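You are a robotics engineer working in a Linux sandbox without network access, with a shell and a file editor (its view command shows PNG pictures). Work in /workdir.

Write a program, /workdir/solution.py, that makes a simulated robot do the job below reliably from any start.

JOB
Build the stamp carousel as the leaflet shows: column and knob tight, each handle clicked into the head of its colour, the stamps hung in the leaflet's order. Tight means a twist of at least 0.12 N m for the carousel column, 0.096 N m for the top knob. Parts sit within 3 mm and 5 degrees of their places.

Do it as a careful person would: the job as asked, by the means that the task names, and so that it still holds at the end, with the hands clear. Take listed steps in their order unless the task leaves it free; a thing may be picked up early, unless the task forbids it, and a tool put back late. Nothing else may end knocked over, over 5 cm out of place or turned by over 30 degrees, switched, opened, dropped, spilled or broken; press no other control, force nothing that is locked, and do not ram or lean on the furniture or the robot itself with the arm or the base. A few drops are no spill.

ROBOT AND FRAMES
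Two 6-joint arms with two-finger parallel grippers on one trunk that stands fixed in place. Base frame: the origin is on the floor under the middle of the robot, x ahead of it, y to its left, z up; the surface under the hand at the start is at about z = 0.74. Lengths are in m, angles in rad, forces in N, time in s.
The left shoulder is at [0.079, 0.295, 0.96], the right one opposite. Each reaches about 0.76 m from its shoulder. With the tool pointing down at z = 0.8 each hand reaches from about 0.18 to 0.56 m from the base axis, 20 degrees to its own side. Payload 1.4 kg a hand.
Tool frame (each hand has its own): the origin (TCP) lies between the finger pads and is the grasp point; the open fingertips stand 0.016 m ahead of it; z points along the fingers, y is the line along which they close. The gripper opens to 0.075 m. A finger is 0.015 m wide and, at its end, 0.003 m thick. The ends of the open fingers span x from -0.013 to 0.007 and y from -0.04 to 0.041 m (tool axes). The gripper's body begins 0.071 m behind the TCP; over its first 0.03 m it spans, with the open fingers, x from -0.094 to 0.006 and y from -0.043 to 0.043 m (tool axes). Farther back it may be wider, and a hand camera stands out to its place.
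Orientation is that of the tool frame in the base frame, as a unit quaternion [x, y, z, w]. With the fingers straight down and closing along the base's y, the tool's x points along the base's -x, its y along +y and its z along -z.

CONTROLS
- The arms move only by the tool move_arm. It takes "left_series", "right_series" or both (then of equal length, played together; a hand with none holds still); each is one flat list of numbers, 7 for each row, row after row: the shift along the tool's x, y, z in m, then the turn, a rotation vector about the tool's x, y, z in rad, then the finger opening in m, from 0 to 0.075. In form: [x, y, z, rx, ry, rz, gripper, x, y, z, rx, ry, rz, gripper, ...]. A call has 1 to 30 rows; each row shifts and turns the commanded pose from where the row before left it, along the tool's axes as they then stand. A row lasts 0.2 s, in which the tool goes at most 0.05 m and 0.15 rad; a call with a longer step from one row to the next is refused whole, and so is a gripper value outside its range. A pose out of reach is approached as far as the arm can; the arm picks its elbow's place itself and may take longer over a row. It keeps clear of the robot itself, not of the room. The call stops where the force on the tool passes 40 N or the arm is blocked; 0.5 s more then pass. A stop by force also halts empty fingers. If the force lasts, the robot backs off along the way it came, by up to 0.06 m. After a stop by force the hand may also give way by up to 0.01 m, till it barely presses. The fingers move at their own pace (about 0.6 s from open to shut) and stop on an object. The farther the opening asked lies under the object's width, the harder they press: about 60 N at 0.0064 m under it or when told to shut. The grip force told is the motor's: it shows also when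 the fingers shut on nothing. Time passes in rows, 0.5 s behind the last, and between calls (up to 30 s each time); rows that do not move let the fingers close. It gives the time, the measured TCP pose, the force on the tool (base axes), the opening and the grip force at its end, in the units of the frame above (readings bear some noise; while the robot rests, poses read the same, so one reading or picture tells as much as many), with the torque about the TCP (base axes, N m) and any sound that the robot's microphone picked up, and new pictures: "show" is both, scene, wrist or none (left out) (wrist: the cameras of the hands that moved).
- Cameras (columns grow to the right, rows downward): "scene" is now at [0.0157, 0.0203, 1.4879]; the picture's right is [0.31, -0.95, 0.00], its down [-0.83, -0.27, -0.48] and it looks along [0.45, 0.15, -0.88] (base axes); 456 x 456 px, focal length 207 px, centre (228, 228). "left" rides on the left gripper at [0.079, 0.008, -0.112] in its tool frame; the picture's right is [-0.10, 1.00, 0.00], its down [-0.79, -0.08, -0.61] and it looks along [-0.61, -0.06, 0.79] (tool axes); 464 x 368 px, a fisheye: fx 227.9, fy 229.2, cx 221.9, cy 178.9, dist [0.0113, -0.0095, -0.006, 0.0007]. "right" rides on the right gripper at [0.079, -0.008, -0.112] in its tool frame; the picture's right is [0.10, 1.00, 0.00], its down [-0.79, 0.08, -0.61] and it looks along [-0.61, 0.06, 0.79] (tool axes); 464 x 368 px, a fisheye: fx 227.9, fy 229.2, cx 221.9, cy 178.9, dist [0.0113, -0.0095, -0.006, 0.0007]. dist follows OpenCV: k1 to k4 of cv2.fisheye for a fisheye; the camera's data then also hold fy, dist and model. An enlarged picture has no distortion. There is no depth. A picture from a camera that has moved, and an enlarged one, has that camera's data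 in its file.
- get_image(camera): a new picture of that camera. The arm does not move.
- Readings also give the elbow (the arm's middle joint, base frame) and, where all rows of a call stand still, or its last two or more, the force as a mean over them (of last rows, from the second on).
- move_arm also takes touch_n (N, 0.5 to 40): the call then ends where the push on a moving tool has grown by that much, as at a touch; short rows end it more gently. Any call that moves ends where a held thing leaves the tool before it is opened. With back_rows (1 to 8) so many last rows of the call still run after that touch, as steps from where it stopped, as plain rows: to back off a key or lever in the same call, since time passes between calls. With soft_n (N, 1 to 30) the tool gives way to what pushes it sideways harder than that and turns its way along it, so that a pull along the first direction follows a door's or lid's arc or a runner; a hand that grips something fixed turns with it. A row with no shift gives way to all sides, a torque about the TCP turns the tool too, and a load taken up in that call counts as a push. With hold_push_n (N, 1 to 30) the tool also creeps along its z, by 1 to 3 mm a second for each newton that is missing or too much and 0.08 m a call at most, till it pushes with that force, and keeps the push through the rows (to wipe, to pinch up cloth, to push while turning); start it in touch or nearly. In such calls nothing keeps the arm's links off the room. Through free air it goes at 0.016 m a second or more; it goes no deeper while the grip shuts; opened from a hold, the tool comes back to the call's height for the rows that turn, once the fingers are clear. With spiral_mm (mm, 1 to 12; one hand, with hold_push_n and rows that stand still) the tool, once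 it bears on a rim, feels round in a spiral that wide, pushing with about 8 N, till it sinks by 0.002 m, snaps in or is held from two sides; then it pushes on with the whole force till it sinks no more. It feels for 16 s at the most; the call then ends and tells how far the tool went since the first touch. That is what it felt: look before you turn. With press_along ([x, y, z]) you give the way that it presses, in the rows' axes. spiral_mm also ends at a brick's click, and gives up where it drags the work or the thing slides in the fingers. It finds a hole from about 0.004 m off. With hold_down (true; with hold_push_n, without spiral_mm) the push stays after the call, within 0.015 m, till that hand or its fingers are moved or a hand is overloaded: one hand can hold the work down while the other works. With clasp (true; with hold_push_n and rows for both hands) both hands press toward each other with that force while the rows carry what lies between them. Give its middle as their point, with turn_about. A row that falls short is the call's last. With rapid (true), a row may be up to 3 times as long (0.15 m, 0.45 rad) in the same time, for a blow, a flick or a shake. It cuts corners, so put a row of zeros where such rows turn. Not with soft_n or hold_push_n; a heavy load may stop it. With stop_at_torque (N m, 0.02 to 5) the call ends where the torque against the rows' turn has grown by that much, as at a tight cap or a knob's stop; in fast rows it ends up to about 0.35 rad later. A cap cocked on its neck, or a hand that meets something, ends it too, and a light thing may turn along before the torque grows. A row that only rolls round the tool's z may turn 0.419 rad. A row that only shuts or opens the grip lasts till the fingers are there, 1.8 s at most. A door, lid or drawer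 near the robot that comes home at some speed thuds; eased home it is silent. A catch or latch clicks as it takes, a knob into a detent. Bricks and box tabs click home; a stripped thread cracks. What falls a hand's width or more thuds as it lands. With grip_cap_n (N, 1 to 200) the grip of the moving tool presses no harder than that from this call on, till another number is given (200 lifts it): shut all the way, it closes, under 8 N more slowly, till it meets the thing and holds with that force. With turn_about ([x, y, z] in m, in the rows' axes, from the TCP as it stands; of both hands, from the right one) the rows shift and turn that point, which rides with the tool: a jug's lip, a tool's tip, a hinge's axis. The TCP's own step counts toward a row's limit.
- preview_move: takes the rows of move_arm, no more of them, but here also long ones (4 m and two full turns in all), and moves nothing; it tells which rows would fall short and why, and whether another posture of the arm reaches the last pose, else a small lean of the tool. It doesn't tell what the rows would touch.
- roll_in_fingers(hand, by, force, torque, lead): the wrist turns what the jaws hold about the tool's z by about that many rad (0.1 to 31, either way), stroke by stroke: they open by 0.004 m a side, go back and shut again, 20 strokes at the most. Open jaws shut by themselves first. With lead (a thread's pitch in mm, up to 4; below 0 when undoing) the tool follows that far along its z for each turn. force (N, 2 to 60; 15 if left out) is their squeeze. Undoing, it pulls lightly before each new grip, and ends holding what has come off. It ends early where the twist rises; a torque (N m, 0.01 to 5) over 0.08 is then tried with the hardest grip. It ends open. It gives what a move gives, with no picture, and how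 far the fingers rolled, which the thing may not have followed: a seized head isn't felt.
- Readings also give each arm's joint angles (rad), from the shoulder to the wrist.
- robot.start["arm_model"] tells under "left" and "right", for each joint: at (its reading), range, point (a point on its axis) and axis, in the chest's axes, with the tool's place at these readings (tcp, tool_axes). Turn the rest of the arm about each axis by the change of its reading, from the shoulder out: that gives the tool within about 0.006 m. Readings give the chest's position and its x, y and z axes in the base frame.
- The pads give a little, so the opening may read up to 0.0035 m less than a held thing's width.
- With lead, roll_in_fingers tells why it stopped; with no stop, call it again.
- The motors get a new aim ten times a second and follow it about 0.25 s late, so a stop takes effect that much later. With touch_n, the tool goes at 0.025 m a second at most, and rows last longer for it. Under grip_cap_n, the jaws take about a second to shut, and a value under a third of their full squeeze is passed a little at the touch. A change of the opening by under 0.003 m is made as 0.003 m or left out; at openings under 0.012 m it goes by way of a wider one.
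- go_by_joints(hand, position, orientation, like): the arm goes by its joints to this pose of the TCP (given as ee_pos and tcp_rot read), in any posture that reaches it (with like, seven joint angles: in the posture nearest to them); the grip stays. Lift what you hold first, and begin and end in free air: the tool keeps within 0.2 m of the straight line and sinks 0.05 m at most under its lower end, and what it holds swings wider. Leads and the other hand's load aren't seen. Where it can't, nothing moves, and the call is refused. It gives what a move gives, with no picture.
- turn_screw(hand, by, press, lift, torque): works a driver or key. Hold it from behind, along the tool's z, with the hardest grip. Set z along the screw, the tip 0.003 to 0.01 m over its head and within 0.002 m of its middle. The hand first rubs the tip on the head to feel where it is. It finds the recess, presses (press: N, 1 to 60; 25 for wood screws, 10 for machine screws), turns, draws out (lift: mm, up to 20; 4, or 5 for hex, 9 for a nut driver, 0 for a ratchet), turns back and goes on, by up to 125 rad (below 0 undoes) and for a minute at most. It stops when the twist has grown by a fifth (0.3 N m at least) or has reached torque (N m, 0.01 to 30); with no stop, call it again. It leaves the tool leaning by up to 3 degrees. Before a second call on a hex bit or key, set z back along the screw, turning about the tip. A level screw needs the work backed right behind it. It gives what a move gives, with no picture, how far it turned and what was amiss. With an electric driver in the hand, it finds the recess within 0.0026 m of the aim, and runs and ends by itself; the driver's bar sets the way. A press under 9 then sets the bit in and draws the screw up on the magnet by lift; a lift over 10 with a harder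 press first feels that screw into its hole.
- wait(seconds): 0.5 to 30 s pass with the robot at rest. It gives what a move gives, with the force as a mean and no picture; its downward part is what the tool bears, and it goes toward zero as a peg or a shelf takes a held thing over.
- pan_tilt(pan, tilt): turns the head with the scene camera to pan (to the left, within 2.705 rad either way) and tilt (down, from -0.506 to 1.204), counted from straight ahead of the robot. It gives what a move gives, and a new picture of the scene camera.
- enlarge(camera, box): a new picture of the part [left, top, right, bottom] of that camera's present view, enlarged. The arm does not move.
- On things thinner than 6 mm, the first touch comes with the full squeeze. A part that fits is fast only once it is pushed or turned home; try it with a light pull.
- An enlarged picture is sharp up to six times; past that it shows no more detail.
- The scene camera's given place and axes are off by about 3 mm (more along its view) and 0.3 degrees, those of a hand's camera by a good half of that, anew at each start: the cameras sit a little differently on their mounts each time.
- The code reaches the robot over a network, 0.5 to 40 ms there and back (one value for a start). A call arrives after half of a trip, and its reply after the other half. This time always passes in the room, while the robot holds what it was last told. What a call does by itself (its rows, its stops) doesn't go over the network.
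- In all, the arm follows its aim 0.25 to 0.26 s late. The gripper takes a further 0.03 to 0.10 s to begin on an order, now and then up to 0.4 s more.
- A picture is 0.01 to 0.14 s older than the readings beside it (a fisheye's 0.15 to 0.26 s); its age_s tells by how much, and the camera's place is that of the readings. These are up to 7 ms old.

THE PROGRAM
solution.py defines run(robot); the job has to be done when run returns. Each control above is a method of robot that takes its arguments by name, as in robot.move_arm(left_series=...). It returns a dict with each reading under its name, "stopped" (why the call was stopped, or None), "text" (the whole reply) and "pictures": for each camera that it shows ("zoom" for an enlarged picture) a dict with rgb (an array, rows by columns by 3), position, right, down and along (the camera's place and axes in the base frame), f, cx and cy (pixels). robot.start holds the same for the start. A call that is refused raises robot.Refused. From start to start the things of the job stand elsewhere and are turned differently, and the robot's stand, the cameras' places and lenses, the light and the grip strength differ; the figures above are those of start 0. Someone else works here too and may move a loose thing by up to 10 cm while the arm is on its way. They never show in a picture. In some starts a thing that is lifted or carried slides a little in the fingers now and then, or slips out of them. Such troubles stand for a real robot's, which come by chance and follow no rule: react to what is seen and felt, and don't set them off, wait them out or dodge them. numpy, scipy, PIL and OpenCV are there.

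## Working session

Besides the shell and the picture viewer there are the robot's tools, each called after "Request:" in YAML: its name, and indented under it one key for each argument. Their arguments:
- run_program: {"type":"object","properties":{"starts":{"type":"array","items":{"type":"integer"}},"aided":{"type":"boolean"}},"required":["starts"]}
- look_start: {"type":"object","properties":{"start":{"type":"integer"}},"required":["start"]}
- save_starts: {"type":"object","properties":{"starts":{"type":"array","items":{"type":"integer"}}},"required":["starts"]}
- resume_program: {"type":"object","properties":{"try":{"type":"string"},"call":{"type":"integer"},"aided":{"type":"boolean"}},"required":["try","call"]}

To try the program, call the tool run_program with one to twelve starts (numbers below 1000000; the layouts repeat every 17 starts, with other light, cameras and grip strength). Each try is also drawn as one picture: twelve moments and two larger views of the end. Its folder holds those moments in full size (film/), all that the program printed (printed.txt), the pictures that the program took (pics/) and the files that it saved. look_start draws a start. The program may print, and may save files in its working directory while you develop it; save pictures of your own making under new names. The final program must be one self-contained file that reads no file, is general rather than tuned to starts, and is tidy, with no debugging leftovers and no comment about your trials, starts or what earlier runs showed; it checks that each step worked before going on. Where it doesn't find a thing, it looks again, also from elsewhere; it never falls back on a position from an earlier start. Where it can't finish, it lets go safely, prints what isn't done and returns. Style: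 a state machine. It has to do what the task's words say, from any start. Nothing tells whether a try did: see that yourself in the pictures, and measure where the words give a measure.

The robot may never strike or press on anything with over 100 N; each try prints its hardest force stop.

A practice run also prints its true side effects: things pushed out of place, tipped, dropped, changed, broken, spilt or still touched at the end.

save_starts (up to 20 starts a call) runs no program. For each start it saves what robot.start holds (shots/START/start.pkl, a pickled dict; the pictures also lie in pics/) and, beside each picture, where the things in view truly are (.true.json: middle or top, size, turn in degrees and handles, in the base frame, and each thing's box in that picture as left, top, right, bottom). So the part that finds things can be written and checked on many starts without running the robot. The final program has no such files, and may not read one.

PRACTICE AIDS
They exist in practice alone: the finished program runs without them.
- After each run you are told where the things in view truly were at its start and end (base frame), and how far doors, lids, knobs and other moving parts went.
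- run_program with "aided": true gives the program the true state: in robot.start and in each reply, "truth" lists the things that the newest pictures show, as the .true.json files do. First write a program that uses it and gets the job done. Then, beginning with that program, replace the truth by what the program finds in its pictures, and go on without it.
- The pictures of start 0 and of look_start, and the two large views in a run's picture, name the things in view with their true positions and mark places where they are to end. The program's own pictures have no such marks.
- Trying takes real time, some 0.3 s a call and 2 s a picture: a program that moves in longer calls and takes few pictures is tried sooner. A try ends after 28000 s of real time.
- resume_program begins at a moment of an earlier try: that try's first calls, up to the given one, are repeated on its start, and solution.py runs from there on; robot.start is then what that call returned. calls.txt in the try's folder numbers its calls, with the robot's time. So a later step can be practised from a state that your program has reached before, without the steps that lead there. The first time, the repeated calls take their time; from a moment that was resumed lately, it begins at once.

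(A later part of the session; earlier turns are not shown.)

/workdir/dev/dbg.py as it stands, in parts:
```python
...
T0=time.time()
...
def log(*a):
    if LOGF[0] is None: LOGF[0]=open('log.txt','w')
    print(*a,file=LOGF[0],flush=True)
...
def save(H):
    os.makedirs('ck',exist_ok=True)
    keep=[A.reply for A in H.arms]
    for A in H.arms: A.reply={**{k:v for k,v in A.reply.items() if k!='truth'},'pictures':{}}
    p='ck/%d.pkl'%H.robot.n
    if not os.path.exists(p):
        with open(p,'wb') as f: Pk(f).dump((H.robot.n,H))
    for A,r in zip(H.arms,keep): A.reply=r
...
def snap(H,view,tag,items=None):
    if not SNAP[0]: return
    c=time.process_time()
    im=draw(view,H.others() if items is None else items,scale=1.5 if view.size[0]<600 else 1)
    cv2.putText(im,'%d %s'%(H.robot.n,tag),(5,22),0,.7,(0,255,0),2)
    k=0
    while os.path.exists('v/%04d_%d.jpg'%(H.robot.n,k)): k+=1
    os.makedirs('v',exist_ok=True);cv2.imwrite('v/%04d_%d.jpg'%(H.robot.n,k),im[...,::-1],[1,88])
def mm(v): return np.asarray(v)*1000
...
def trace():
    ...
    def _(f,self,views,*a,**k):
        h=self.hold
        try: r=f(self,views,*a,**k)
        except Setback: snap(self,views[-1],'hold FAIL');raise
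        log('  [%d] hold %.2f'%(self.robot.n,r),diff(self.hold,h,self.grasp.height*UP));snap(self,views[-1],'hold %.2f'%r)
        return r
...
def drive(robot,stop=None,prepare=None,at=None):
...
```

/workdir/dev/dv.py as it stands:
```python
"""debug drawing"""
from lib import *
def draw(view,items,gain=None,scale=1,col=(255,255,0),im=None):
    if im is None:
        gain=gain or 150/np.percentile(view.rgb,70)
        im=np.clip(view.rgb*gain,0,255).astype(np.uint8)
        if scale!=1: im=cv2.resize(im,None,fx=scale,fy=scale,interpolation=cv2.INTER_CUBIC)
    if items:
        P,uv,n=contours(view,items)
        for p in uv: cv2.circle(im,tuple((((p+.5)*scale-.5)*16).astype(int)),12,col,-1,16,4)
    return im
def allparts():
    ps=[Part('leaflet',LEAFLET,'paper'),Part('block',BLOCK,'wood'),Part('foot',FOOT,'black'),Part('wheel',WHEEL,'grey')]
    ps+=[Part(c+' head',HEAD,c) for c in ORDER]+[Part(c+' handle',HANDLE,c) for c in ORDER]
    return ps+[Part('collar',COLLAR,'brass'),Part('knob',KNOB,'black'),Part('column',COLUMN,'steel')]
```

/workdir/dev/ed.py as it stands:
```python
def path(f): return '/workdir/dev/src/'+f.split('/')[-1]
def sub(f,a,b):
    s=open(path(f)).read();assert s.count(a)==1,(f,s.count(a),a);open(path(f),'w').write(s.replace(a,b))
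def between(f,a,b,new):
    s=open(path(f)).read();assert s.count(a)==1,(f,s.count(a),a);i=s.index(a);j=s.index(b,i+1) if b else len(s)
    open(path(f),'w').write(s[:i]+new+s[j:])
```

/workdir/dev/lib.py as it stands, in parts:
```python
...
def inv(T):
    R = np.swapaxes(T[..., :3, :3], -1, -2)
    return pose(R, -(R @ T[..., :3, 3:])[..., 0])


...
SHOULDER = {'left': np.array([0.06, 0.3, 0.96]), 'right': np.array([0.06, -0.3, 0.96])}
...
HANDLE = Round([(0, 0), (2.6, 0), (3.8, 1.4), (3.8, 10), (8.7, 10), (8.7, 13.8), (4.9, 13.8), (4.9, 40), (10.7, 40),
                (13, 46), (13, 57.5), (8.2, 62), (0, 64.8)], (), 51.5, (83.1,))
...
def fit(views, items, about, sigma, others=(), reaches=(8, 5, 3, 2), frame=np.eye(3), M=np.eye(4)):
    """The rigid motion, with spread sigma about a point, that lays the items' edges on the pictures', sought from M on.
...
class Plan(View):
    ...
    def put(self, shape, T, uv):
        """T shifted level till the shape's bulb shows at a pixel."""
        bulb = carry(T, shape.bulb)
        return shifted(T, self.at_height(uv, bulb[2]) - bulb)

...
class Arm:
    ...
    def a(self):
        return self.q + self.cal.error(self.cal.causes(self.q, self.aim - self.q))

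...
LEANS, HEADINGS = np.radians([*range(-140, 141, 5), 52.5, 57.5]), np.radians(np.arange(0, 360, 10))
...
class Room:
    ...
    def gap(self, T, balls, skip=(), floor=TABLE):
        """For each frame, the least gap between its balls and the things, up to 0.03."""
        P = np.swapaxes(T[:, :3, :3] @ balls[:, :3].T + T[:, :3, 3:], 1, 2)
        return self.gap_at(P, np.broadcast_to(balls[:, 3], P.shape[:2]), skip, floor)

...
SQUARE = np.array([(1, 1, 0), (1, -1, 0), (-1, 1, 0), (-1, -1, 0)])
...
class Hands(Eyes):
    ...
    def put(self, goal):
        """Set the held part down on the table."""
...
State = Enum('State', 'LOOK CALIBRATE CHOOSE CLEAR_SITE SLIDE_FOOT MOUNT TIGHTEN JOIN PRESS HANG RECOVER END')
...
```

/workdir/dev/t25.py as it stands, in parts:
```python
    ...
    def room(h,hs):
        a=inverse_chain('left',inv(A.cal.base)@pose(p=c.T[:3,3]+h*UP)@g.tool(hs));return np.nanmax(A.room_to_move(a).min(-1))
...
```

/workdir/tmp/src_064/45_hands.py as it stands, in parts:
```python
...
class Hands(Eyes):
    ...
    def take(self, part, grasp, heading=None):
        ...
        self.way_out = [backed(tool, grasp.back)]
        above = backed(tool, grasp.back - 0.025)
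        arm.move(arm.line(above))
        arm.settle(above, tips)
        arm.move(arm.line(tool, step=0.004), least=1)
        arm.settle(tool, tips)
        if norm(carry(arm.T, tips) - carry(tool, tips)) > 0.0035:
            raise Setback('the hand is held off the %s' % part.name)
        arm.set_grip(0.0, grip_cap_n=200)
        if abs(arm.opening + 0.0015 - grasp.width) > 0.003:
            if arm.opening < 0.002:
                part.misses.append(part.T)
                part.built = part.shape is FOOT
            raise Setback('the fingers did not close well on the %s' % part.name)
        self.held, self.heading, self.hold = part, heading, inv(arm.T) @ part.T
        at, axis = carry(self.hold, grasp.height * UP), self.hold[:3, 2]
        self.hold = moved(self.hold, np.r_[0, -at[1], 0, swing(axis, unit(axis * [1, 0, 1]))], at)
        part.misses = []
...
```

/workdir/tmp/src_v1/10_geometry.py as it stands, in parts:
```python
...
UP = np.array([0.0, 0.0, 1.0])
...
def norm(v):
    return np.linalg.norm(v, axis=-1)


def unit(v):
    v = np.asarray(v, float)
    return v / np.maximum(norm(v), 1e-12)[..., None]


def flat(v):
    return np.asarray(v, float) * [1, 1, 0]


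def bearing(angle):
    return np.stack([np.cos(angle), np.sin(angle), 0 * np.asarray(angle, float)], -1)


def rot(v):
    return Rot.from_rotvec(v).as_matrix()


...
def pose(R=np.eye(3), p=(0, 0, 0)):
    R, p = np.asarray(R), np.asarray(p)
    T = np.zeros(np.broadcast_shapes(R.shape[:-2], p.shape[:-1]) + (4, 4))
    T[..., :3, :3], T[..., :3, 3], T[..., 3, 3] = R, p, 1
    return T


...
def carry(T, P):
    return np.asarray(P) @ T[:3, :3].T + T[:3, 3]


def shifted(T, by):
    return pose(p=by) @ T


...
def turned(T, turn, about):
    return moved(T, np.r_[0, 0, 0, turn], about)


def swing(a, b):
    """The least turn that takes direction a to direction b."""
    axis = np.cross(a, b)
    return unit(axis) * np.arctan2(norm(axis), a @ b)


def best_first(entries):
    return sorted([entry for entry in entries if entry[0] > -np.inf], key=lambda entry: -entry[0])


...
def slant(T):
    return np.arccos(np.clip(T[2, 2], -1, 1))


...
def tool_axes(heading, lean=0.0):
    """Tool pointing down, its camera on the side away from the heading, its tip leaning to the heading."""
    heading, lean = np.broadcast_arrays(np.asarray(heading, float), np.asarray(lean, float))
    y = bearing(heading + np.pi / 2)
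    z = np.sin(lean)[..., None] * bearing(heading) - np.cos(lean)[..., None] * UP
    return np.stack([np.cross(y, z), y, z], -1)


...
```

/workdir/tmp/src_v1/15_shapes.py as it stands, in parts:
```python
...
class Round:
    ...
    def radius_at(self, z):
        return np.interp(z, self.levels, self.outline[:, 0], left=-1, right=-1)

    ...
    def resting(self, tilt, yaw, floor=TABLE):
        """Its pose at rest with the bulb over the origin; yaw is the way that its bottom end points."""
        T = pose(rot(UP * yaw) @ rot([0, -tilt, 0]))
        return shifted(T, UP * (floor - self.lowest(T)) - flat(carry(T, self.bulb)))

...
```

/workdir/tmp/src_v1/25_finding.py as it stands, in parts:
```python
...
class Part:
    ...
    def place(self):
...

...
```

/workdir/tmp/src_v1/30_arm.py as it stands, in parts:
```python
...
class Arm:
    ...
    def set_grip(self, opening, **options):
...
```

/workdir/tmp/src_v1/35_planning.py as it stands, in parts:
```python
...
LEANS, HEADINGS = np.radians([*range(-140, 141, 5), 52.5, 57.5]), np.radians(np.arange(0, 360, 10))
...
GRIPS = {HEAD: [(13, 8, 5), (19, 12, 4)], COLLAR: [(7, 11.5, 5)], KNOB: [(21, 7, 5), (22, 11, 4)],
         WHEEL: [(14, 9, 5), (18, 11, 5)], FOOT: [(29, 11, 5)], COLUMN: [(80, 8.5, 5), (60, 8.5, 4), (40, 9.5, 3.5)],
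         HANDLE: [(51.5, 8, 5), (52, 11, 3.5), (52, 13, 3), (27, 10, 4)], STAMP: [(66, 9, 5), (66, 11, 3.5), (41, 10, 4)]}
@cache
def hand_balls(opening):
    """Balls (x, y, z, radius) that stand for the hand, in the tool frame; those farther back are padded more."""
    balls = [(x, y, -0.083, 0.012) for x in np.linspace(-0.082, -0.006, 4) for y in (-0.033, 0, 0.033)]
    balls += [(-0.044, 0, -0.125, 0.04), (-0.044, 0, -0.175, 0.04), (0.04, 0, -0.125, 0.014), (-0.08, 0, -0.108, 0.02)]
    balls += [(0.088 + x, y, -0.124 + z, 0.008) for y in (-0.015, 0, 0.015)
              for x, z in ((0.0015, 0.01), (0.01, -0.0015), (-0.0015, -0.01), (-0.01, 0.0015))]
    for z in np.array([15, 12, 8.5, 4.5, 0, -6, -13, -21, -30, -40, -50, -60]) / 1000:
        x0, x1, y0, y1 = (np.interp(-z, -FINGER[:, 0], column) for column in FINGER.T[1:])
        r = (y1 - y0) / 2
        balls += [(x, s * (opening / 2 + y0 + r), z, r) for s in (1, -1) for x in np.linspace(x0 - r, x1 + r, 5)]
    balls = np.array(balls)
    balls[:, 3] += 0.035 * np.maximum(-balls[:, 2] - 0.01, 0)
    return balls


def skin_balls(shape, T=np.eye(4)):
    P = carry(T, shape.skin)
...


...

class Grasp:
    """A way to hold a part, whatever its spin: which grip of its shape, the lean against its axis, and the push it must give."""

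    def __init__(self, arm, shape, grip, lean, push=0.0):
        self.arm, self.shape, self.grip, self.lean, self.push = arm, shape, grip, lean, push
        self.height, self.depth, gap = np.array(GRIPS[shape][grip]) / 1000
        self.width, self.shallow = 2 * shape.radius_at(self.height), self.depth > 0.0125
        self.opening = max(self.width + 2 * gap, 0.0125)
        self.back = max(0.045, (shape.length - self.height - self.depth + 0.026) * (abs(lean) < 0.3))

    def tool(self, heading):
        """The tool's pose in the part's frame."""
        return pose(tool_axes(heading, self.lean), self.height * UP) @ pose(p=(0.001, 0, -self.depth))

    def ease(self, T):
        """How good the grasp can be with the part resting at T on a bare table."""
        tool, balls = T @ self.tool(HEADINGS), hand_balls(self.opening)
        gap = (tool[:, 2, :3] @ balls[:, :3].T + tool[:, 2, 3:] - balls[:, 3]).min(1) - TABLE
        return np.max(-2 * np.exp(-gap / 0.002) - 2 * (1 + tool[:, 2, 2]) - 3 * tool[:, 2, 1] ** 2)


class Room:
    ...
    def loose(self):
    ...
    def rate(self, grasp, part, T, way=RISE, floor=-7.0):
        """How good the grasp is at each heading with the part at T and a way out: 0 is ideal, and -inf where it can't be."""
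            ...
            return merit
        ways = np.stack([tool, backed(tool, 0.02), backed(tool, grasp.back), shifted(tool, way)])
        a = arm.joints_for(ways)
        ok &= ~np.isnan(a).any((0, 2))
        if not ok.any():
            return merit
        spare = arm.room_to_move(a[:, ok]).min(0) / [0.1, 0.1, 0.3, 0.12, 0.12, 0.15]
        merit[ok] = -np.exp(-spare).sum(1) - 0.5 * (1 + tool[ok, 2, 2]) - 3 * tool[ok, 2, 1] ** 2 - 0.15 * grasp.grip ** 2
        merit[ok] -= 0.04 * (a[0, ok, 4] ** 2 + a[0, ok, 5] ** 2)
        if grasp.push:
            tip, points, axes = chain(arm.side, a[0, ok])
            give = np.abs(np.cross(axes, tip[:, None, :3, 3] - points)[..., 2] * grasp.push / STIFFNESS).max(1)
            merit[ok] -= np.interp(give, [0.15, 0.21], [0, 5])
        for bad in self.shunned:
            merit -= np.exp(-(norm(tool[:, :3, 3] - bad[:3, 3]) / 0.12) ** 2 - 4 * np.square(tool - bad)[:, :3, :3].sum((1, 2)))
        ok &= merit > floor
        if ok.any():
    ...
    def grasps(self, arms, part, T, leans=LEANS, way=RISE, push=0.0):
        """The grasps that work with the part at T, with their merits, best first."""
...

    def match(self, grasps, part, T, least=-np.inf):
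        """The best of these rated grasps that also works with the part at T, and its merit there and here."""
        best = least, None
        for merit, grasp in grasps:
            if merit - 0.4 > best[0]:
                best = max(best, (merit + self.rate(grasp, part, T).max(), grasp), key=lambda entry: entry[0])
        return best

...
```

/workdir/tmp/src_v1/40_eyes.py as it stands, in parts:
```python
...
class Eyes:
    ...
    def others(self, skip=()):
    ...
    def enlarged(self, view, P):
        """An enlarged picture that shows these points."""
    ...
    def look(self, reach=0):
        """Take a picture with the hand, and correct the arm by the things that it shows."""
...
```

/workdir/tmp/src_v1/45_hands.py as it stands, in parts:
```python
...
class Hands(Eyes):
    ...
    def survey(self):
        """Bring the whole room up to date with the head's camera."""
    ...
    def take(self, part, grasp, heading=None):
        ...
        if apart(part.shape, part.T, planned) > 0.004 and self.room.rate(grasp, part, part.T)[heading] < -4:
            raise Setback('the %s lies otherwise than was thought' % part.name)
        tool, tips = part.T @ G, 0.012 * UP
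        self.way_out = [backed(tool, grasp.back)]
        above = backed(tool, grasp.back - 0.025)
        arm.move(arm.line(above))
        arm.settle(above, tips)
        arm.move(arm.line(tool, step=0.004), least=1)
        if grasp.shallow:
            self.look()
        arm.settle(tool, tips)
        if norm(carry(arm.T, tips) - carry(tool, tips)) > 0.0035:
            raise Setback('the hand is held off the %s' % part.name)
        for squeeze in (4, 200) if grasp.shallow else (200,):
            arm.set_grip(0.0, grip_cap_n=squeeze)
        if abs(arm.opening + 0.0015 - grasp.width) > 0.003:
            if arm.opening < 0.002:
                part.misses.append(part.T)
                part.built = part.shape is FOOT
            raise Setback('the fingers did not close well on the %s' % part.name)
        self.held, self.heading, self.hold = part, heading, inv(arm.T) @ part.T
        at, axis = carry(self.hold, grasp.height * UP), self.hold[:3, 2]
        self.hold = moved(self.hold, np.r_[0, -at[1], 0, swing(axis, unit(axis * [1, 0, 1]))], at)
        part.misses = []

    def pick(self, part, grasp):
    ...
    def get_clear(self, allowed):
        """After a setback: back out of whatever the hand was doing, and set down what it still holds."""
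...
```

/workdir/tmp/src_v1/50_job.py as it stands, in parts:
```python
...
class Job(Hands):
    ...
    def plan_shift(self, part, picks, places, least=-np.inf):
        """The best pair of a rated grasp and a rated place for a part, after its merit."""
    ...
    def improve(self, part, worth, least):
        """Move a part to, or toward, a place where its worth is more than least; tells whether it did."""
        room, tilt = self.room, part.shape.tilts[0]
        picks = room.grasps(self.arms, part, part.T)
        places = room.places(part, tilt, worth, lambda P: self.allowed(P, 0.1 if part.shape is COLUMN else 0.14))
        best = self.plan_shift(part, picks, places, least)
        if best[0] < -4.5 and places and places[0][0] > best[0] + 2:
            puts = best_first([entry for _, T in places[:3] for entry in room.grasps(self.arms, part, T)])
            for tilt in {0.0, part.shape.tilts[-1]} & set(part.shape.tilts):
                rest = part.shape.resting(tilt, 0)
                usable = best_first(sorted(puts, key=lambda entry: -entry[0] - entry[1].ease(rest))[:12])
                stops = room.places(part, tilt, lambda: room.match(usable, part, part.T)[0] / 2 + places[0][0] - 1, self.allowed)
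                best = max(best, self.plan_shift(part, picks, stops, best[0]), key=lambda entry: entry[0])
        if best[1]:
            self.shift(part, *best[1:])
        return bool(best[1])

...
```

```bash
cd /workdir/dev; cat > e1.py <<'E'
from ed import *
f='src/35_planning.py'
sub(f,'''

@cache
def hand_balls''','''
# A handle that is only moved may be pinched askew by its bulb, which keeps the fingers level where the arm is stretched.
SKEWS = np.radians([35, -35])


@cache
def hand_balls''')
between(f,'class Grasp:','    def ease(self, T):','''class Grasp:
    """A way to hold a part, whatever its spin: which grip of its shape, the lean and skew against its axis, the push it must give."""

    def __init__(self, arm, shape, grip, lean, push=0.0, skew=0.0):
        self.arm, self.shape, self.grip, self.lean, self.push, self.skew = arm, shape, grip, lean, push, skew
        self.height, self.depth, gap = np.array(GRIPS[shape][grip]) / 1000
        self.width = 2 * shape.radius_at(self.height)
        if skew:
            self.height, self.width = self.height - 0.0015, self.width + 0.003
        self.opening = max(self.width + 2 * gap, 0.0125)
        self.back = max(0.045, (shape.length - self.height - self.depth + 0.026) * (abs(lean) < 0.3))

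    def tool(self, heading):
        """The tool's pose in the part's frame."""
        axes = rot(self.skew * bearing(heading)) @ tool_axes(heading, self.lean)
        return pose(axes, self.height * UP) @ pose(p=(0.001, 0, -self.depth))

''')
sub(f,"merit[ok] -= 0.04 * (a[0, ok, 4] ** 2 + a[0, ok, 5] ** 2)","merit[ok] -= 0.04 * (a[0, ok, 4] ** 2 + a[0, ok, 5] ** 2) + abs(grasp.skew)")
sub(f,'''    def match(self, grasps''','''    def picks(self, arms, part):
        """The rated grasps with which a part can be taken up, only to be set down elsewhere."""
        askew = [Grasp(arm, HANDLE, grip, lean, skew=skew) for arm in arms for grip in (0, 1) for lean in LEANS for skew in SKEWS
                 if part.shape is HANDLE and slant(part.T) > 1]
        return best_first(self.grasps(arms, part, part.T) + [(self.rate(grasp, part, part.T).max(), grasp) for grasp in askew])

    def match(self, grasps''')
f='src/50_job.py'
s=open(f).read();assert s.count('picks = room.grasps(self.arms, part, part.T)')==2
open(f,'w').write(s.replace('picks = room.grasps(self.arms, part, part.T)','picks = room.picks(self.arms, part)'))
f='src/45_hands.py'
sub(f,'''        if grasp.shallow:
            self.look()
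''','')
sub(f,'''        for squeeze in (4, 200) if grasp.shallow else (200,):
            arm.set_grip(0.0, grip_cap_n=squeeze)
''','''        arm.set_grip(0.0, grip_cap_n=200)
''')
sub(f,"swing(axis, unit(axis * [1, 0, 1]))","swing(axis, unit(axis * [1, bool(grasp.skew), 1]))")
E
cat ed.py; python3 e1.py && python3 build.py && python3 chk.py; grep -n "def best_first" -A4 src/*.py; grep -n "def rot" -A6 src/10_geometry.py;  grep -n "def bearing" -A4 src/10_geometry.py
```

```text
def path(f): return '/workdir/dev/src/'+f.split('/')[-1]
def sub(f,a,b):
    s=open(path(f)).read();assert s.count(a)==1,(f,s.count(a),a);open(path(f),'w').write(s.replace(a,b))
def between(f,a,b,new):
    s=open(path(f)).read();assert s.count(a)==1,(f,s.count(a),a);i=s.index(a);j=s.index(b,i+1) if b else len(s)
    open(path(f),'w').write(s[:i]+new+s[j:])
attrs never set set()
longest line 146 lines 2331
src/10_geometry.py:82:def best_first(entries):
src/10_geometry.py-83-    return sorted([entry for entry in entries if entry[0] > -np.inf], key=lambda entry: -entry[0])
src/10_geometry.py-84-
src/10_geometry.py-85-
src/10_geometry.py-86-def beside(P, a, b):
38:def rot(v):
39-    return Rot.from_rotvec(v).as_matrix()
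40-
41-
42:def rotvec(R):
43-    return Rot.from_matrix(R).as_rotvec()
44-
45-
46-def pose(R=np.eye(3), p=(0, 0, 0)):
47-    R, p = np.asarray(R), np.asarray(p)
48-    T = np.zeros(np.broadcast_shapes(R.shape[:-2], p.shape[:-1]) + (4, 4))
34:def bearing(angle):
35-    return np.stack([np.cos(angle), np.sin(angle), 0 * np.asarray(angle, float)], -1)
36-
37-
38-def rot(v):
```

```bash
cd /workdir/dev; cat > xfar.py <<'E'
from dbg import *
import dbg
def measure(J,tag):
    arm,part=J.arm,J.held
    view=J.look();views=[view,J.enlarged(view,part.place+0.035*SQUARE)]
    tool=arm.T;T0=tool@J.hold;about=carry(T0,J.grasp.height*UP);G=J.grasp.tool(HEADINGS[J.heading])
    radial=T0[:3,:3]@bearing(HEADINGS[J.heading]);res=[]
    for k in (0,.33,.66,1,-.3):
        T=turned(T0,radial*J.grasp.skew*k,about)
        M,s,_=fit(views,[(HANDLE,T)],about,[.003]*3+[.15]*3,J.others([part]),(10,8,5,3,2,2));res.append((s,M@T))
    s,T=best_first(res)[0];H=inv(tool)@T
    log('X %s skew %.0f open %.1f support %.2f shift'%(tag,np.degrees(J.grasp.skew),mm(arm.opening),s),mm(carry(H,J.grasp.height*UP)-carry(J.hold,J.grasp.height*UP)),'axis',H[:3,2]*100,'was',J.hold[:3,2]*100)
    snap(J,views[1],tag,[(HANDLE,T)])
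def far_places(J,part,rnd):
    room=J.room;out=[];here=part.T
    for _ in range(400):
        r,y=rnd.uniform(.625,.69),rnd.uniform(-.3,-.06);x=.079+np.sqrt(r*r-(y+.295)**2)
        T=shifted(HANDLE.resting(HANDLE.tilts[0],rnd.uniform(0,2*np.pi)),np.array([x,y,0]))
        if x<.74 and room.gap(T[None],skin_balls(HANDLE),[part],None)[0]>.022: out.append(T)
    return out[:25]
def experiment(robot,minutes=22):
    J=drive(robot,stop=lambda J:J.state is State.CHOOSE);STOP[0]=None;room=J.room;rnd=np.random.default_rng(int(abs(room['foot'].place[0])*1e5))
    hs=[p for p in room.loose() if p.shape is HANDLE and p.T is not None and slant(p.T)>1]
    reach=lambda p:norm(flat(p.place-SHOULDER['right']))
    while time.time()-T0<minutes*60:
        hs=[p for p in hs if p.T is not None]
        part=max(hs,key=lambda p:reach(p)*(p.place[1]<-.03))
        try:
            picks=room.picks(J.arms[1:],part)
            if not picks: log('X no pick',mm(part.place));hs.remove(part);continue
            if reach(part)>.6:
                tag='far r %.0f'%mm(reach(part))
                places=room.places(part,HANDLE.tilts[0],lambda:0.,lambda P:(norm(flat(P-SHOULDER['right']))<.5)&(P[:,1]<.1))
                _,grasp,T=J.plan_shift(part,picks,places)
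            else:
                tag='near';grasp=None
                for T in far_places(J,part,rnd):
                    m,grasp=room.match([e for e in picks if e[1].skew],part,T,-3.5)
                    if grasp: break
            if not grasp: log('X no plan',tag);hs.remove(part);continue
            log('X take',tag,'skew %.0f'%np.degrees(grasp.skew));J.pick(part,grasp);measure(J,tag);J.put(T)
        except Setback as e:
            lib.print('Setback:',e)
            try: J.get_clear(J.allowed)
            except Setback as e: lib.print('Setback:',e)
        J.survey();save(J)
E
cat > ../solution.py <<'E'
import sys
sys.path.insert(0,'/workdir/dev')
from xfar import *
def run(robot):
    experiment(robot,14)
E
```

```text
(no output)
```

Request:
run_program:
  starts: [86,105,74,78,75,84]
  aided: true

```text
start 86: the program ran to its end; ended at 670 s after 380 calls; force stops 1, the hardest at 40 N; side effects: none; picture: runs/069_start86/film.png
truly, at the start (base frame, m): carousel foot middle [0.51, -0.04, 0.757], turned 93.0 degrees; stamp wheel middle [0.518, 0.316, 0.752], turned 177.0 degrees; brass collar middle [0.428, 0.088, 0.745], turned 137.0 degrees; stamp head middle [0.318, -0.199, 0.752], turned 176.0 degrees; stamp head middle [0.393, -0.025, 0.752], turned -3.0 degrees; stamp head middle [0.417, -0.193, 0.752], turned -134.0 degrees; stamp head middle [0.358, -0.126, 0.752], turned -45.0 degrees; stamp head middle [0.413, -0.122, 0.752], turned 12.0 degrees; stamp head middle [0.428, -0.358, 0.752], turned 51.0 degrees; carousel column middle [0.355, 0.236, 0.751], turned -179.0 degrees; top knob middle [0.452, 0.186, 0.754], turned -18.0 degrees; stamp handle middle [0.357, -0.284, 0.752], turned -165.0 degrees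; stamp handle middle [0.599, 0.133, 0.752], turned -155.0 degrees; stamp handle middle [0.515, 0.109, 0.752], turned -27.0 degrees; stamp handle middle [0.725, -0.24, 0.752], turned 107.0 degrees; stamp handle middle [0.547, -0.315, 0.752], turned -177.0 degrees
truly, at the end (base frame, m): carousel foot middle [0.51, -0.04, 0.757], turned 93.0 degrees; stamp wheel middle [0.518, 0.316, 0.752], turned 177.0 degrees; brass collar middle [0.428, 0.088, 0.745], turned 137.0 degrees; stamp head middle [0.318, -0.199, 0.752], turned 176.0 degrees; stamp head middle [0.393, -0.025, 0.752], turned -3.0 degrees; stamp head middle [0.417, -0.193, 0.752], turned -134.0 degrees; stamp head middle [0.358, -0.126, 0.752], turned -45.0 degrees; stamp head middle [0.413, -0.122, 0.752], turned 12.0 degrees; stamp head middle [0.428, -0.358, 0.752], turned 51.0 degrees; carousel column middle [0.355, 0.236, 0.751], turned -179.0 degrees; top knob middle [0.452, 0.186, 0.754], turned -18.0 degrees; stamp handle middle [0.357, -0.284, 0.752], turned -165.0 degrees; stamp handle middle [0.599, 0.133, 0.752], turned -155.0 degrees; stamp handle middle [0.515, 0.109, 0.752], turned -27.0 degrees; stamp handle middle [0.711, -0.227, 0.752], turned -139.0 degrees; stamp handle middle [0.547, -0.315, 0.752], turned -177.0 degrees
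stopped at 53 CHOOSE
calls 53 robot 128 s real 208 s
[98] Setback: the right arm stopped: stopped in row 8 (right hand): the force on the tool passed its limit at 40 N (the readings are from after the stop); the commanded pose is now the measured one

start 105: the program ran to its end; ended at 706 s after 377 calls; force stops 0; side effects: sc handle0 on the floor; sc handle1 on the floor; sc handle4 on the floor; picture: runs/069_start105/film.png
truly, at the start (base frame, m): carousel foot middle [0.56, 0.157, 0.757], turned 130.0 degrees; stamp wheel middle [0.5, 0.452, 0.752], turned -113.0 degrees; brass collar middle [0.524, 0.293, 0.745], turned 112.0 degrees; stamp head middle [0.353, 0.045, 0.752], turned 151.0 degrees; stamp head middle [0.453, -0.115, 0.752], turned 91.0 degrees; stamp head middle [0.414, -0.044, 0.752], turned 169.0 degrees; stamp head middle [0.693, -0.081, 0.752], turned 49.0 degrees; stamp head middle [0.335, -0.048, 0.752], turned 5.0 degrees; stamp head middle [0.339, -0.209, 0.752], turned 106.0 degrees; carousel column middle [0.355, 0.197, 0.751], turned -180.0 degrees; top knob middle [0.408, 0.108, 0.754], turned 54.0 degrees; stamp handle middle [0.51, -0.184, 0.752], turned -123.0 degrees; stamp handle middle [0.438, -0.221, 0.752], turned -118.0 degrees; stamp handle middle [0.413, 0.05, 0.752], turned -73.0 degrees; stamp handle middle [0.705, -0.152, 0.752], turned 134.0 degrees; stamp handle middle [0.385, -0.125, 0.752], turned -97.0 degrees
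truly, at the end (base frame, m): carousel foot middle [0.56, 0.157, 0.757], turned 130.0 degrees; stamp wheel middle [0.5, 0.452, 0.752], turned -113.0 degrees; brass collar middle [0.524, 0.293, 0.745], turned 112.0 degrees; stamp head middle [0.353, 0.045, 0.752], turned 151.0 degrees; stamp head middle [0.453, -0.115, 0.752], turned 91.0 degrees; stamp head middle [0.414, -0.044, 0.752], turned 169.0 degrees; stamp head middle [0.693, -0.081, 0.752], turned 49.0 degrees; stamp head middle [0.335, -0.048, 0.752], turned 5.0 degrees; stamp head middle [0.339, -0.209, 0.752], turned 106.0 degrees; carousel column middle [0.355, 0.197, 0.751], turned -180.0 degrees; top knob middle [0.408, 0.108, 0.754], turned 54.0 degrees; stamp handle middle [0.605, -0.226, 0.012], turned 92.0 degrees; stamp handle middle [0.731, -0.16, 0.752], turned -62.0 degrees; stamp handle middle [0.46, -0.007, 0.752], turned -115.0 degrees; stamp handle middle [0.729, -0.32, 0.012], turned 165.0 degrees; stamp handle middle [0.432, 0.183, 0.752], turned -57.0 degrees
stopped at 53 CHOOSE
calls 53 robot 129 s real 204 s
[102] Setback: the red handle did not stay where it was put
[130] Setback: the orange handle did not stay where it was put
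[221] Setback: the blue handle did not stay where it was put

start 74: the program ran to its end; ended at 693 s after 380 calls; force stops 0; side effects: sc handle1 on the floor; sc handle4 on the floor; picture: runs/069_start74/film.png
truly, at the start (base frame, m): carousel foot middle [0.527, 0.201, 0.757], turned -79.0 degrees; stamp wheel middle [0.398, 0.403, 0.752], turned -144.0 degrees; brass collar middle [0.469, 0.018, 0.745], turned 163.0 degrees; stamp head middle [0.318, -0.091, 0.752], turned 168.0 degrees; stamp head middle [0.369, -0.183, 0.752], turned -163.0 degrees; stamp head middle [0.412, 0.251, 0.752], turned 98.0 degrees; stamp head middle [0.614, -0.188, 0.752], turned 108.0 degrees; stamp head middle [0.375, -0.068, 0.752], turned 123.0 degrees; stamp head middle [0.445, 0.076, 0.752], turned 151.0 degrees; carousel column middle [0.323, 0.113, 0.751], turned -176.0 degrees; top knob middle [0.549, 0.367, 0.754], turned 134.0 degrees; stamp handle middle [0.444, -0.157, 0.752], turned -13.0 degrees; stamp handle middle [0.524, -0.187, 0.752], turned 47.0 degrees; stamp handle middle [0.592, 0.025, 0.778], turned -90.0 degrees; stamp handle middle [0.319, -0.005, 0.752], turned 124.0 degrees; stamp handle middle [0.708, -0.103, 0.752], turned -102.0 degrees
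truly, at the end (base frame, m): carousel foot middle [0.527, 0.201, 0.757], turned -79.0 degrees; stamp wheel middle [0.398, 0.403, 0.752], turned -144.0 degrees; brass collar middle [0.469, 0.018, 0.745], turned 163.0 degrees; stamp head middle [0.318, -0.091, 0.752], turned 168.0 degrees; stamp head middle [0.369, -0.183, 0.752], turned -163.0 degrees; stamp head middle [0.412, 0.251, 0.752], turned 98.0 degrees; stamp head middle [0.614, -0.188, 0.752], turned 108.0 degrees; stamp head middle [0.375, -0.068, 0.752], turned 123.0 degrees; stamp head middle [0.445, 0.076, 0.752], turned 151.0 degrees; carousel column middle [0.323, 0.113, 0.751], turned -176.0 degrees; top knob middle [0.549, 0.367, 0.754], turned 134.0 degrees; stamp handle middle [0.443, -0.121, 0.752], turned -111.0 degrees; stamp handle middle [0.596, -0.375, 0.012], turned -78.0 degrees; stamp handle middle [0.592, 0.025, 0.778], turned -90.0 degrees; stamp handle middle [0.319, -0.005, 0.752], turned 124.0 degrees; stamp handle middle [0.783, -0.389, 0.012], turned 79.0 degrees
stopped at 54 CHOOSE
calls 54 robot 129 s real 203 s
[102] Setback: the orange handle did not stay where it was put
[254] Setback: the blue handle did not stay where it was put

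start 78: the program ran to its end; ended at 722 s after 383 calls; force stops 0; side effects: sc handle1 on the floor; sc handle2 on the floor; sc handle5 on the floor; picture: runs/069_start78/film.png
truly, at the start (base frame, m): carousel foot middle [0.461, 0.191, 0.757], turned 31.0 degrees; stamp wheel middle [0.455, 0.457, 0.752], turned -107.0 degrees; brass collar middle [0.283, 0.335, 0.745], turned -109.0 degrees; stamp head middle [0.336, -0.186, 0.752], turned -170.0 degrees; stamp head middle [0.409, -0.164, 0.752], turned -114.0 degrees; stamp head middle [0.515, 0.081, 0.752], turned -104.0 degrees; stamp head middle [0.381, -0.106, 0.752], turned 29.0 degrees; stamp head middle [0.412, -0.002, 0.752], turned 80.0 degrees; stamp head middle [0.408, 0.055, 0.752], turned 89.0 degrees; carousel column middle [0.467, 0.313, 0.751], turned -41.0 degrees; top knob middle [0.333, 0.299, 0.754], turned -168.0 degrees; stamp handle middle [0.256, 0.162, 0.748], turned -142.0 degrees; stamp handle middle [0.636, -0.215, 0.752], turned -164.0 degrees; stamp handle middle [0.695, -0.094, 0.752], turned -89.0 degrees; stamp handle middle [0.335, 0.16, 0.752], turned 126.0 degrees; stamp handle middle [0.339, -0.009, 0.752], turned -103.0 degrees
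truly, at the end (base frame, m): carousel foot middle [0.461, 0.191, 0.757], turned 31.0 degrees; stamp wheel middle [0.455, 0.457, 0.752], turned -107.0 degrees; brass collar middle [0.283, 0.335, 0.745], turned -109.0 degrees; stamp head middle [0.336, -0.186, 0.752], turned -170.0 degrees; stamp head middle [0.409, -0.164, 0.752], turned -114.0 degrees; stamp head middle [0.515, 0.081, 0.752], turned -104.0 degrees; stamp head middle [0.381, -0.106, 0.752], turned 29.0 degrees; stamp head middle [0.412, -0.002, 0.752], turned 80.0 degrees; stamp head middle [0.408, 0.055, 0.752], turned 89.0 degrees; carousel column middle [0.467, 0.313, 0.751], turned -41.0 degrees; top knob middle [0.333, 0.299, 0.754], turned -168.0 degrees; stamp handle middle [0.256, 0.162, 0.748], turned -142.0 degrees; stamp handle middle [0.449, -0.244, 0.012], turned 56.0 degrees; stamp handle middle [0.723, -0.143, 0.752], turned 85.0 degrees; stamp handle middle [0.339, -0.009, 0.752], turned -103.0 degrees; stamp handle middle [0.771, -0.364, 0.012], turned -41.0 degrees
stopped at 53 CHOOSE
calls 53 robot 128 s real 211 s
[126] Setback: the orange handle did not stay where it was put
[212] Setback: the purple handle did not stay where it was put
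[226] Setback: the red handle lies otherwise than was thought
[241] Setback: the red handle lies otherwise than was thought
[338] Setback: the yellow handle did not stay where it was put

start 75: the program ran to its end; ended at 717 s after 394 calls; force stops 0; side effects: sc handle0 on the floor; sc handle1 on the floor; sc handle4 on the floor; picture: runs/069_start75/film.png
truly, at the start (base frame, m): carousel foot middle [0.478, 0.188, 0.757], turned -87.0 degrees; stamp wheel middle [0.453, 0.444, 0.752], turned -84.0 degrees; brass collar middle [0.515, 0.08, 0.745], turned 138.0 degrees; stamp head middle [0.381, 0.165, 0.752], turned 2.0 degrees; stamp head middle [0.405, -0.105, 0.752], turned -45.0 degrees; stamp head middle [0.607, 0.151, 0.752], turned 61.0 degrees; stamp head middle [0.435, -0.18, 0.752], turned -169.0 degrees; stamp head middle [0.389, 0.068, 0.752], turned 139.0 degrees; carousel column middle [0.343, 0.352, 0.751], turned -20.0 degrees; top knob middle [0.327, 0.401, 0.754], turned -102.0 degrees; stamp handle middle [0.433, -0.026, 0.752], turned -56.0 degrees; stamp handle middle [0.344, -0.042, 0.752], turned -151.0 degrees; stamp handle middle [0.583, 0.067, 0.752], turned 170.0 degrees; stamp handle middle [0.545, 0.297, 0.752], turned 132.0 degrees; stamp handle middle [0.37, -0.174, 0.752], turned 46.0 degrees; stamp handle middle [0.681, -0.109, 0.752], turned 17.0 degrees
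truly, at the end (base frame, m): carousel foot middle [0.478, 0.188, 0.757], turned -87.0 degrees; stamp wheel middle [0.453, 0.444, 0.752], turned -84.0 degrees; brass collar middle [0.515, 0.08, 0.745], turned 138.0 degrees; stamp head middle [0.381, 0.165, 0.752], turned 2.0 degrees; stamp head middle [0.405, -0.105, 0.752], turned -45.0 degrees; stamp head middle [0.607, 0.151, 0.752], turned 61.0 degrees; stamp head middle [0.435, -0.18, 0.752], turned -169.0 degrees; stamp head middle [0.748, -0.143, 0.752], turned 12.0 degrees; stamp head middle [0.389, 0.068, 0.752], turned 139.0 degrees; carousel column middle [0.343, 0.352, 0.751], turned -20.0 degrees; top knob middle [0.327, 0.401, 0.754], turned -102.0 degrees; stamp handle middle [0.658, -0.352, 0.012], turned -43.0 degrees; stamp handle middle [0.796, -0.231, 0.032], turned -33.0 degrees; stamp handle middle [0.428, -0.026, 0.752], turned 129.0 degrees; stamp handle middle [0.545, 0.297, 0.752], turned 132.0 degrees; stamp handle middle [0.7, -0.205, 0.012], turned -135.0 degrees
stopped at 53 CHOOSE
calls 53 robot 128 s real 196 s
[104] Setback: the orange handle did not stay where it was put
[134] Setback: the blue handle did not stay where it was put
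[349] Setback: the red handle did not stay where it was put

start 84: the program ran to its end; ended at 703 s after 396 calls; force stops 0; side effects: sc handle3 on the floor; picture: runs/069_start84/film.png
truly, at the start (base frame, m): carousel foot middle [0.437, 0.137, 0.757], turned -11.0 degrees; stamp wheel middle [0.497, 0.394, 0.752], turned 179.0 degrees; brass collar middle [0.356, 0.39, 0.745], turned 92.0 degrees; stamp head middle [0.27, 0.16, 0.752], turned 95.0 degrees; stamp head middle [0.594, -0.245, 0.752], turned 174.0 degrees; stamp head middle [0.364, -0.189, 0.752], turned 2.0 degrees; stamp head middle [0.567, 0.012, 0.752], turned -74.0 degrees; stamp head middle [0.287, 0.024, 0.752], turned -105.0 degrees; stamp head middle [0.395, -0.134, 0.752], turned 153.0 degrees; carousel column middle [0.327, 0.146, 0.751], turned -165.0 degrees; top knob middle [0.384, 0.311, 0.754], turned -94.0 degrees; stamp handle middle [0.54, 0.119, 0.752], turned -94.0 degrees; stamp handle middle [0.67, -0.17, 0.752], turned 93.0 degrees; stamp handle middle [0.501, -0.235, 0.752], turned 156.0 degrees; stamp handle middle [0.4, -0.058, 0.752], turned -99.0 degrees; stamp handle middle [0.309, -0.037, 0.752], turned -155.0 degrees
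truly, at the end (base frame, m): carousel foot middle [0.437, 0.137, 0.757], turned -11.0 degrees; stamp wheel middle [0.497, 0.394, 0.752], turned 179.0 degrees; brass collar middle [0.356, 0.39, 0.745], turned 92.0 degrees; stamp head middle [0.27, 0.16, 0.752], turned 95.0 degrees; stamp head middle [0.594, -0.245, 0.752], turned 174.0 degrees; stamp head middle [0.364, -0.189, 0.752], turned 2.0 degrees; stamp head middle [0.567, 0.012, 0.752], turned -74.0 degrees; stamp head middle [0.287, 0.024, 0.752], turned -105.0 degrees; stamp head middle [0.395, -0.134, 0.752], turned 153.0 degrees; carousel column middle [0.327, 0.146, 0.751], turned -165.0 degrees; top knob middle [0.384, 0.311, 0.754], turned -94.0 degrees; stamp handle middle [0.54, 0.119, 0.752], turned -94.0 degrees; stamp handle middle [0.718, -0.232, 0.752], turned 43.0 degrees; stamp handle middle [0.358, 0.035, 0.752], turned 158.0 degrees; stamp handle middle [0.737, -0.422, 0.012], turned -51.0 degrees; stamp handle middle [0.306, -0.031, 0.752], turned 130.0 degrees
stopped at 53 CHOOSE
calls 53 robot 130 s real 215 s
[102] Setback: the yellow handle did not stay where it was put
[239] Setback: the hand is held off the green handle
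[300] Setback: the green handle did not stay where it was put
```

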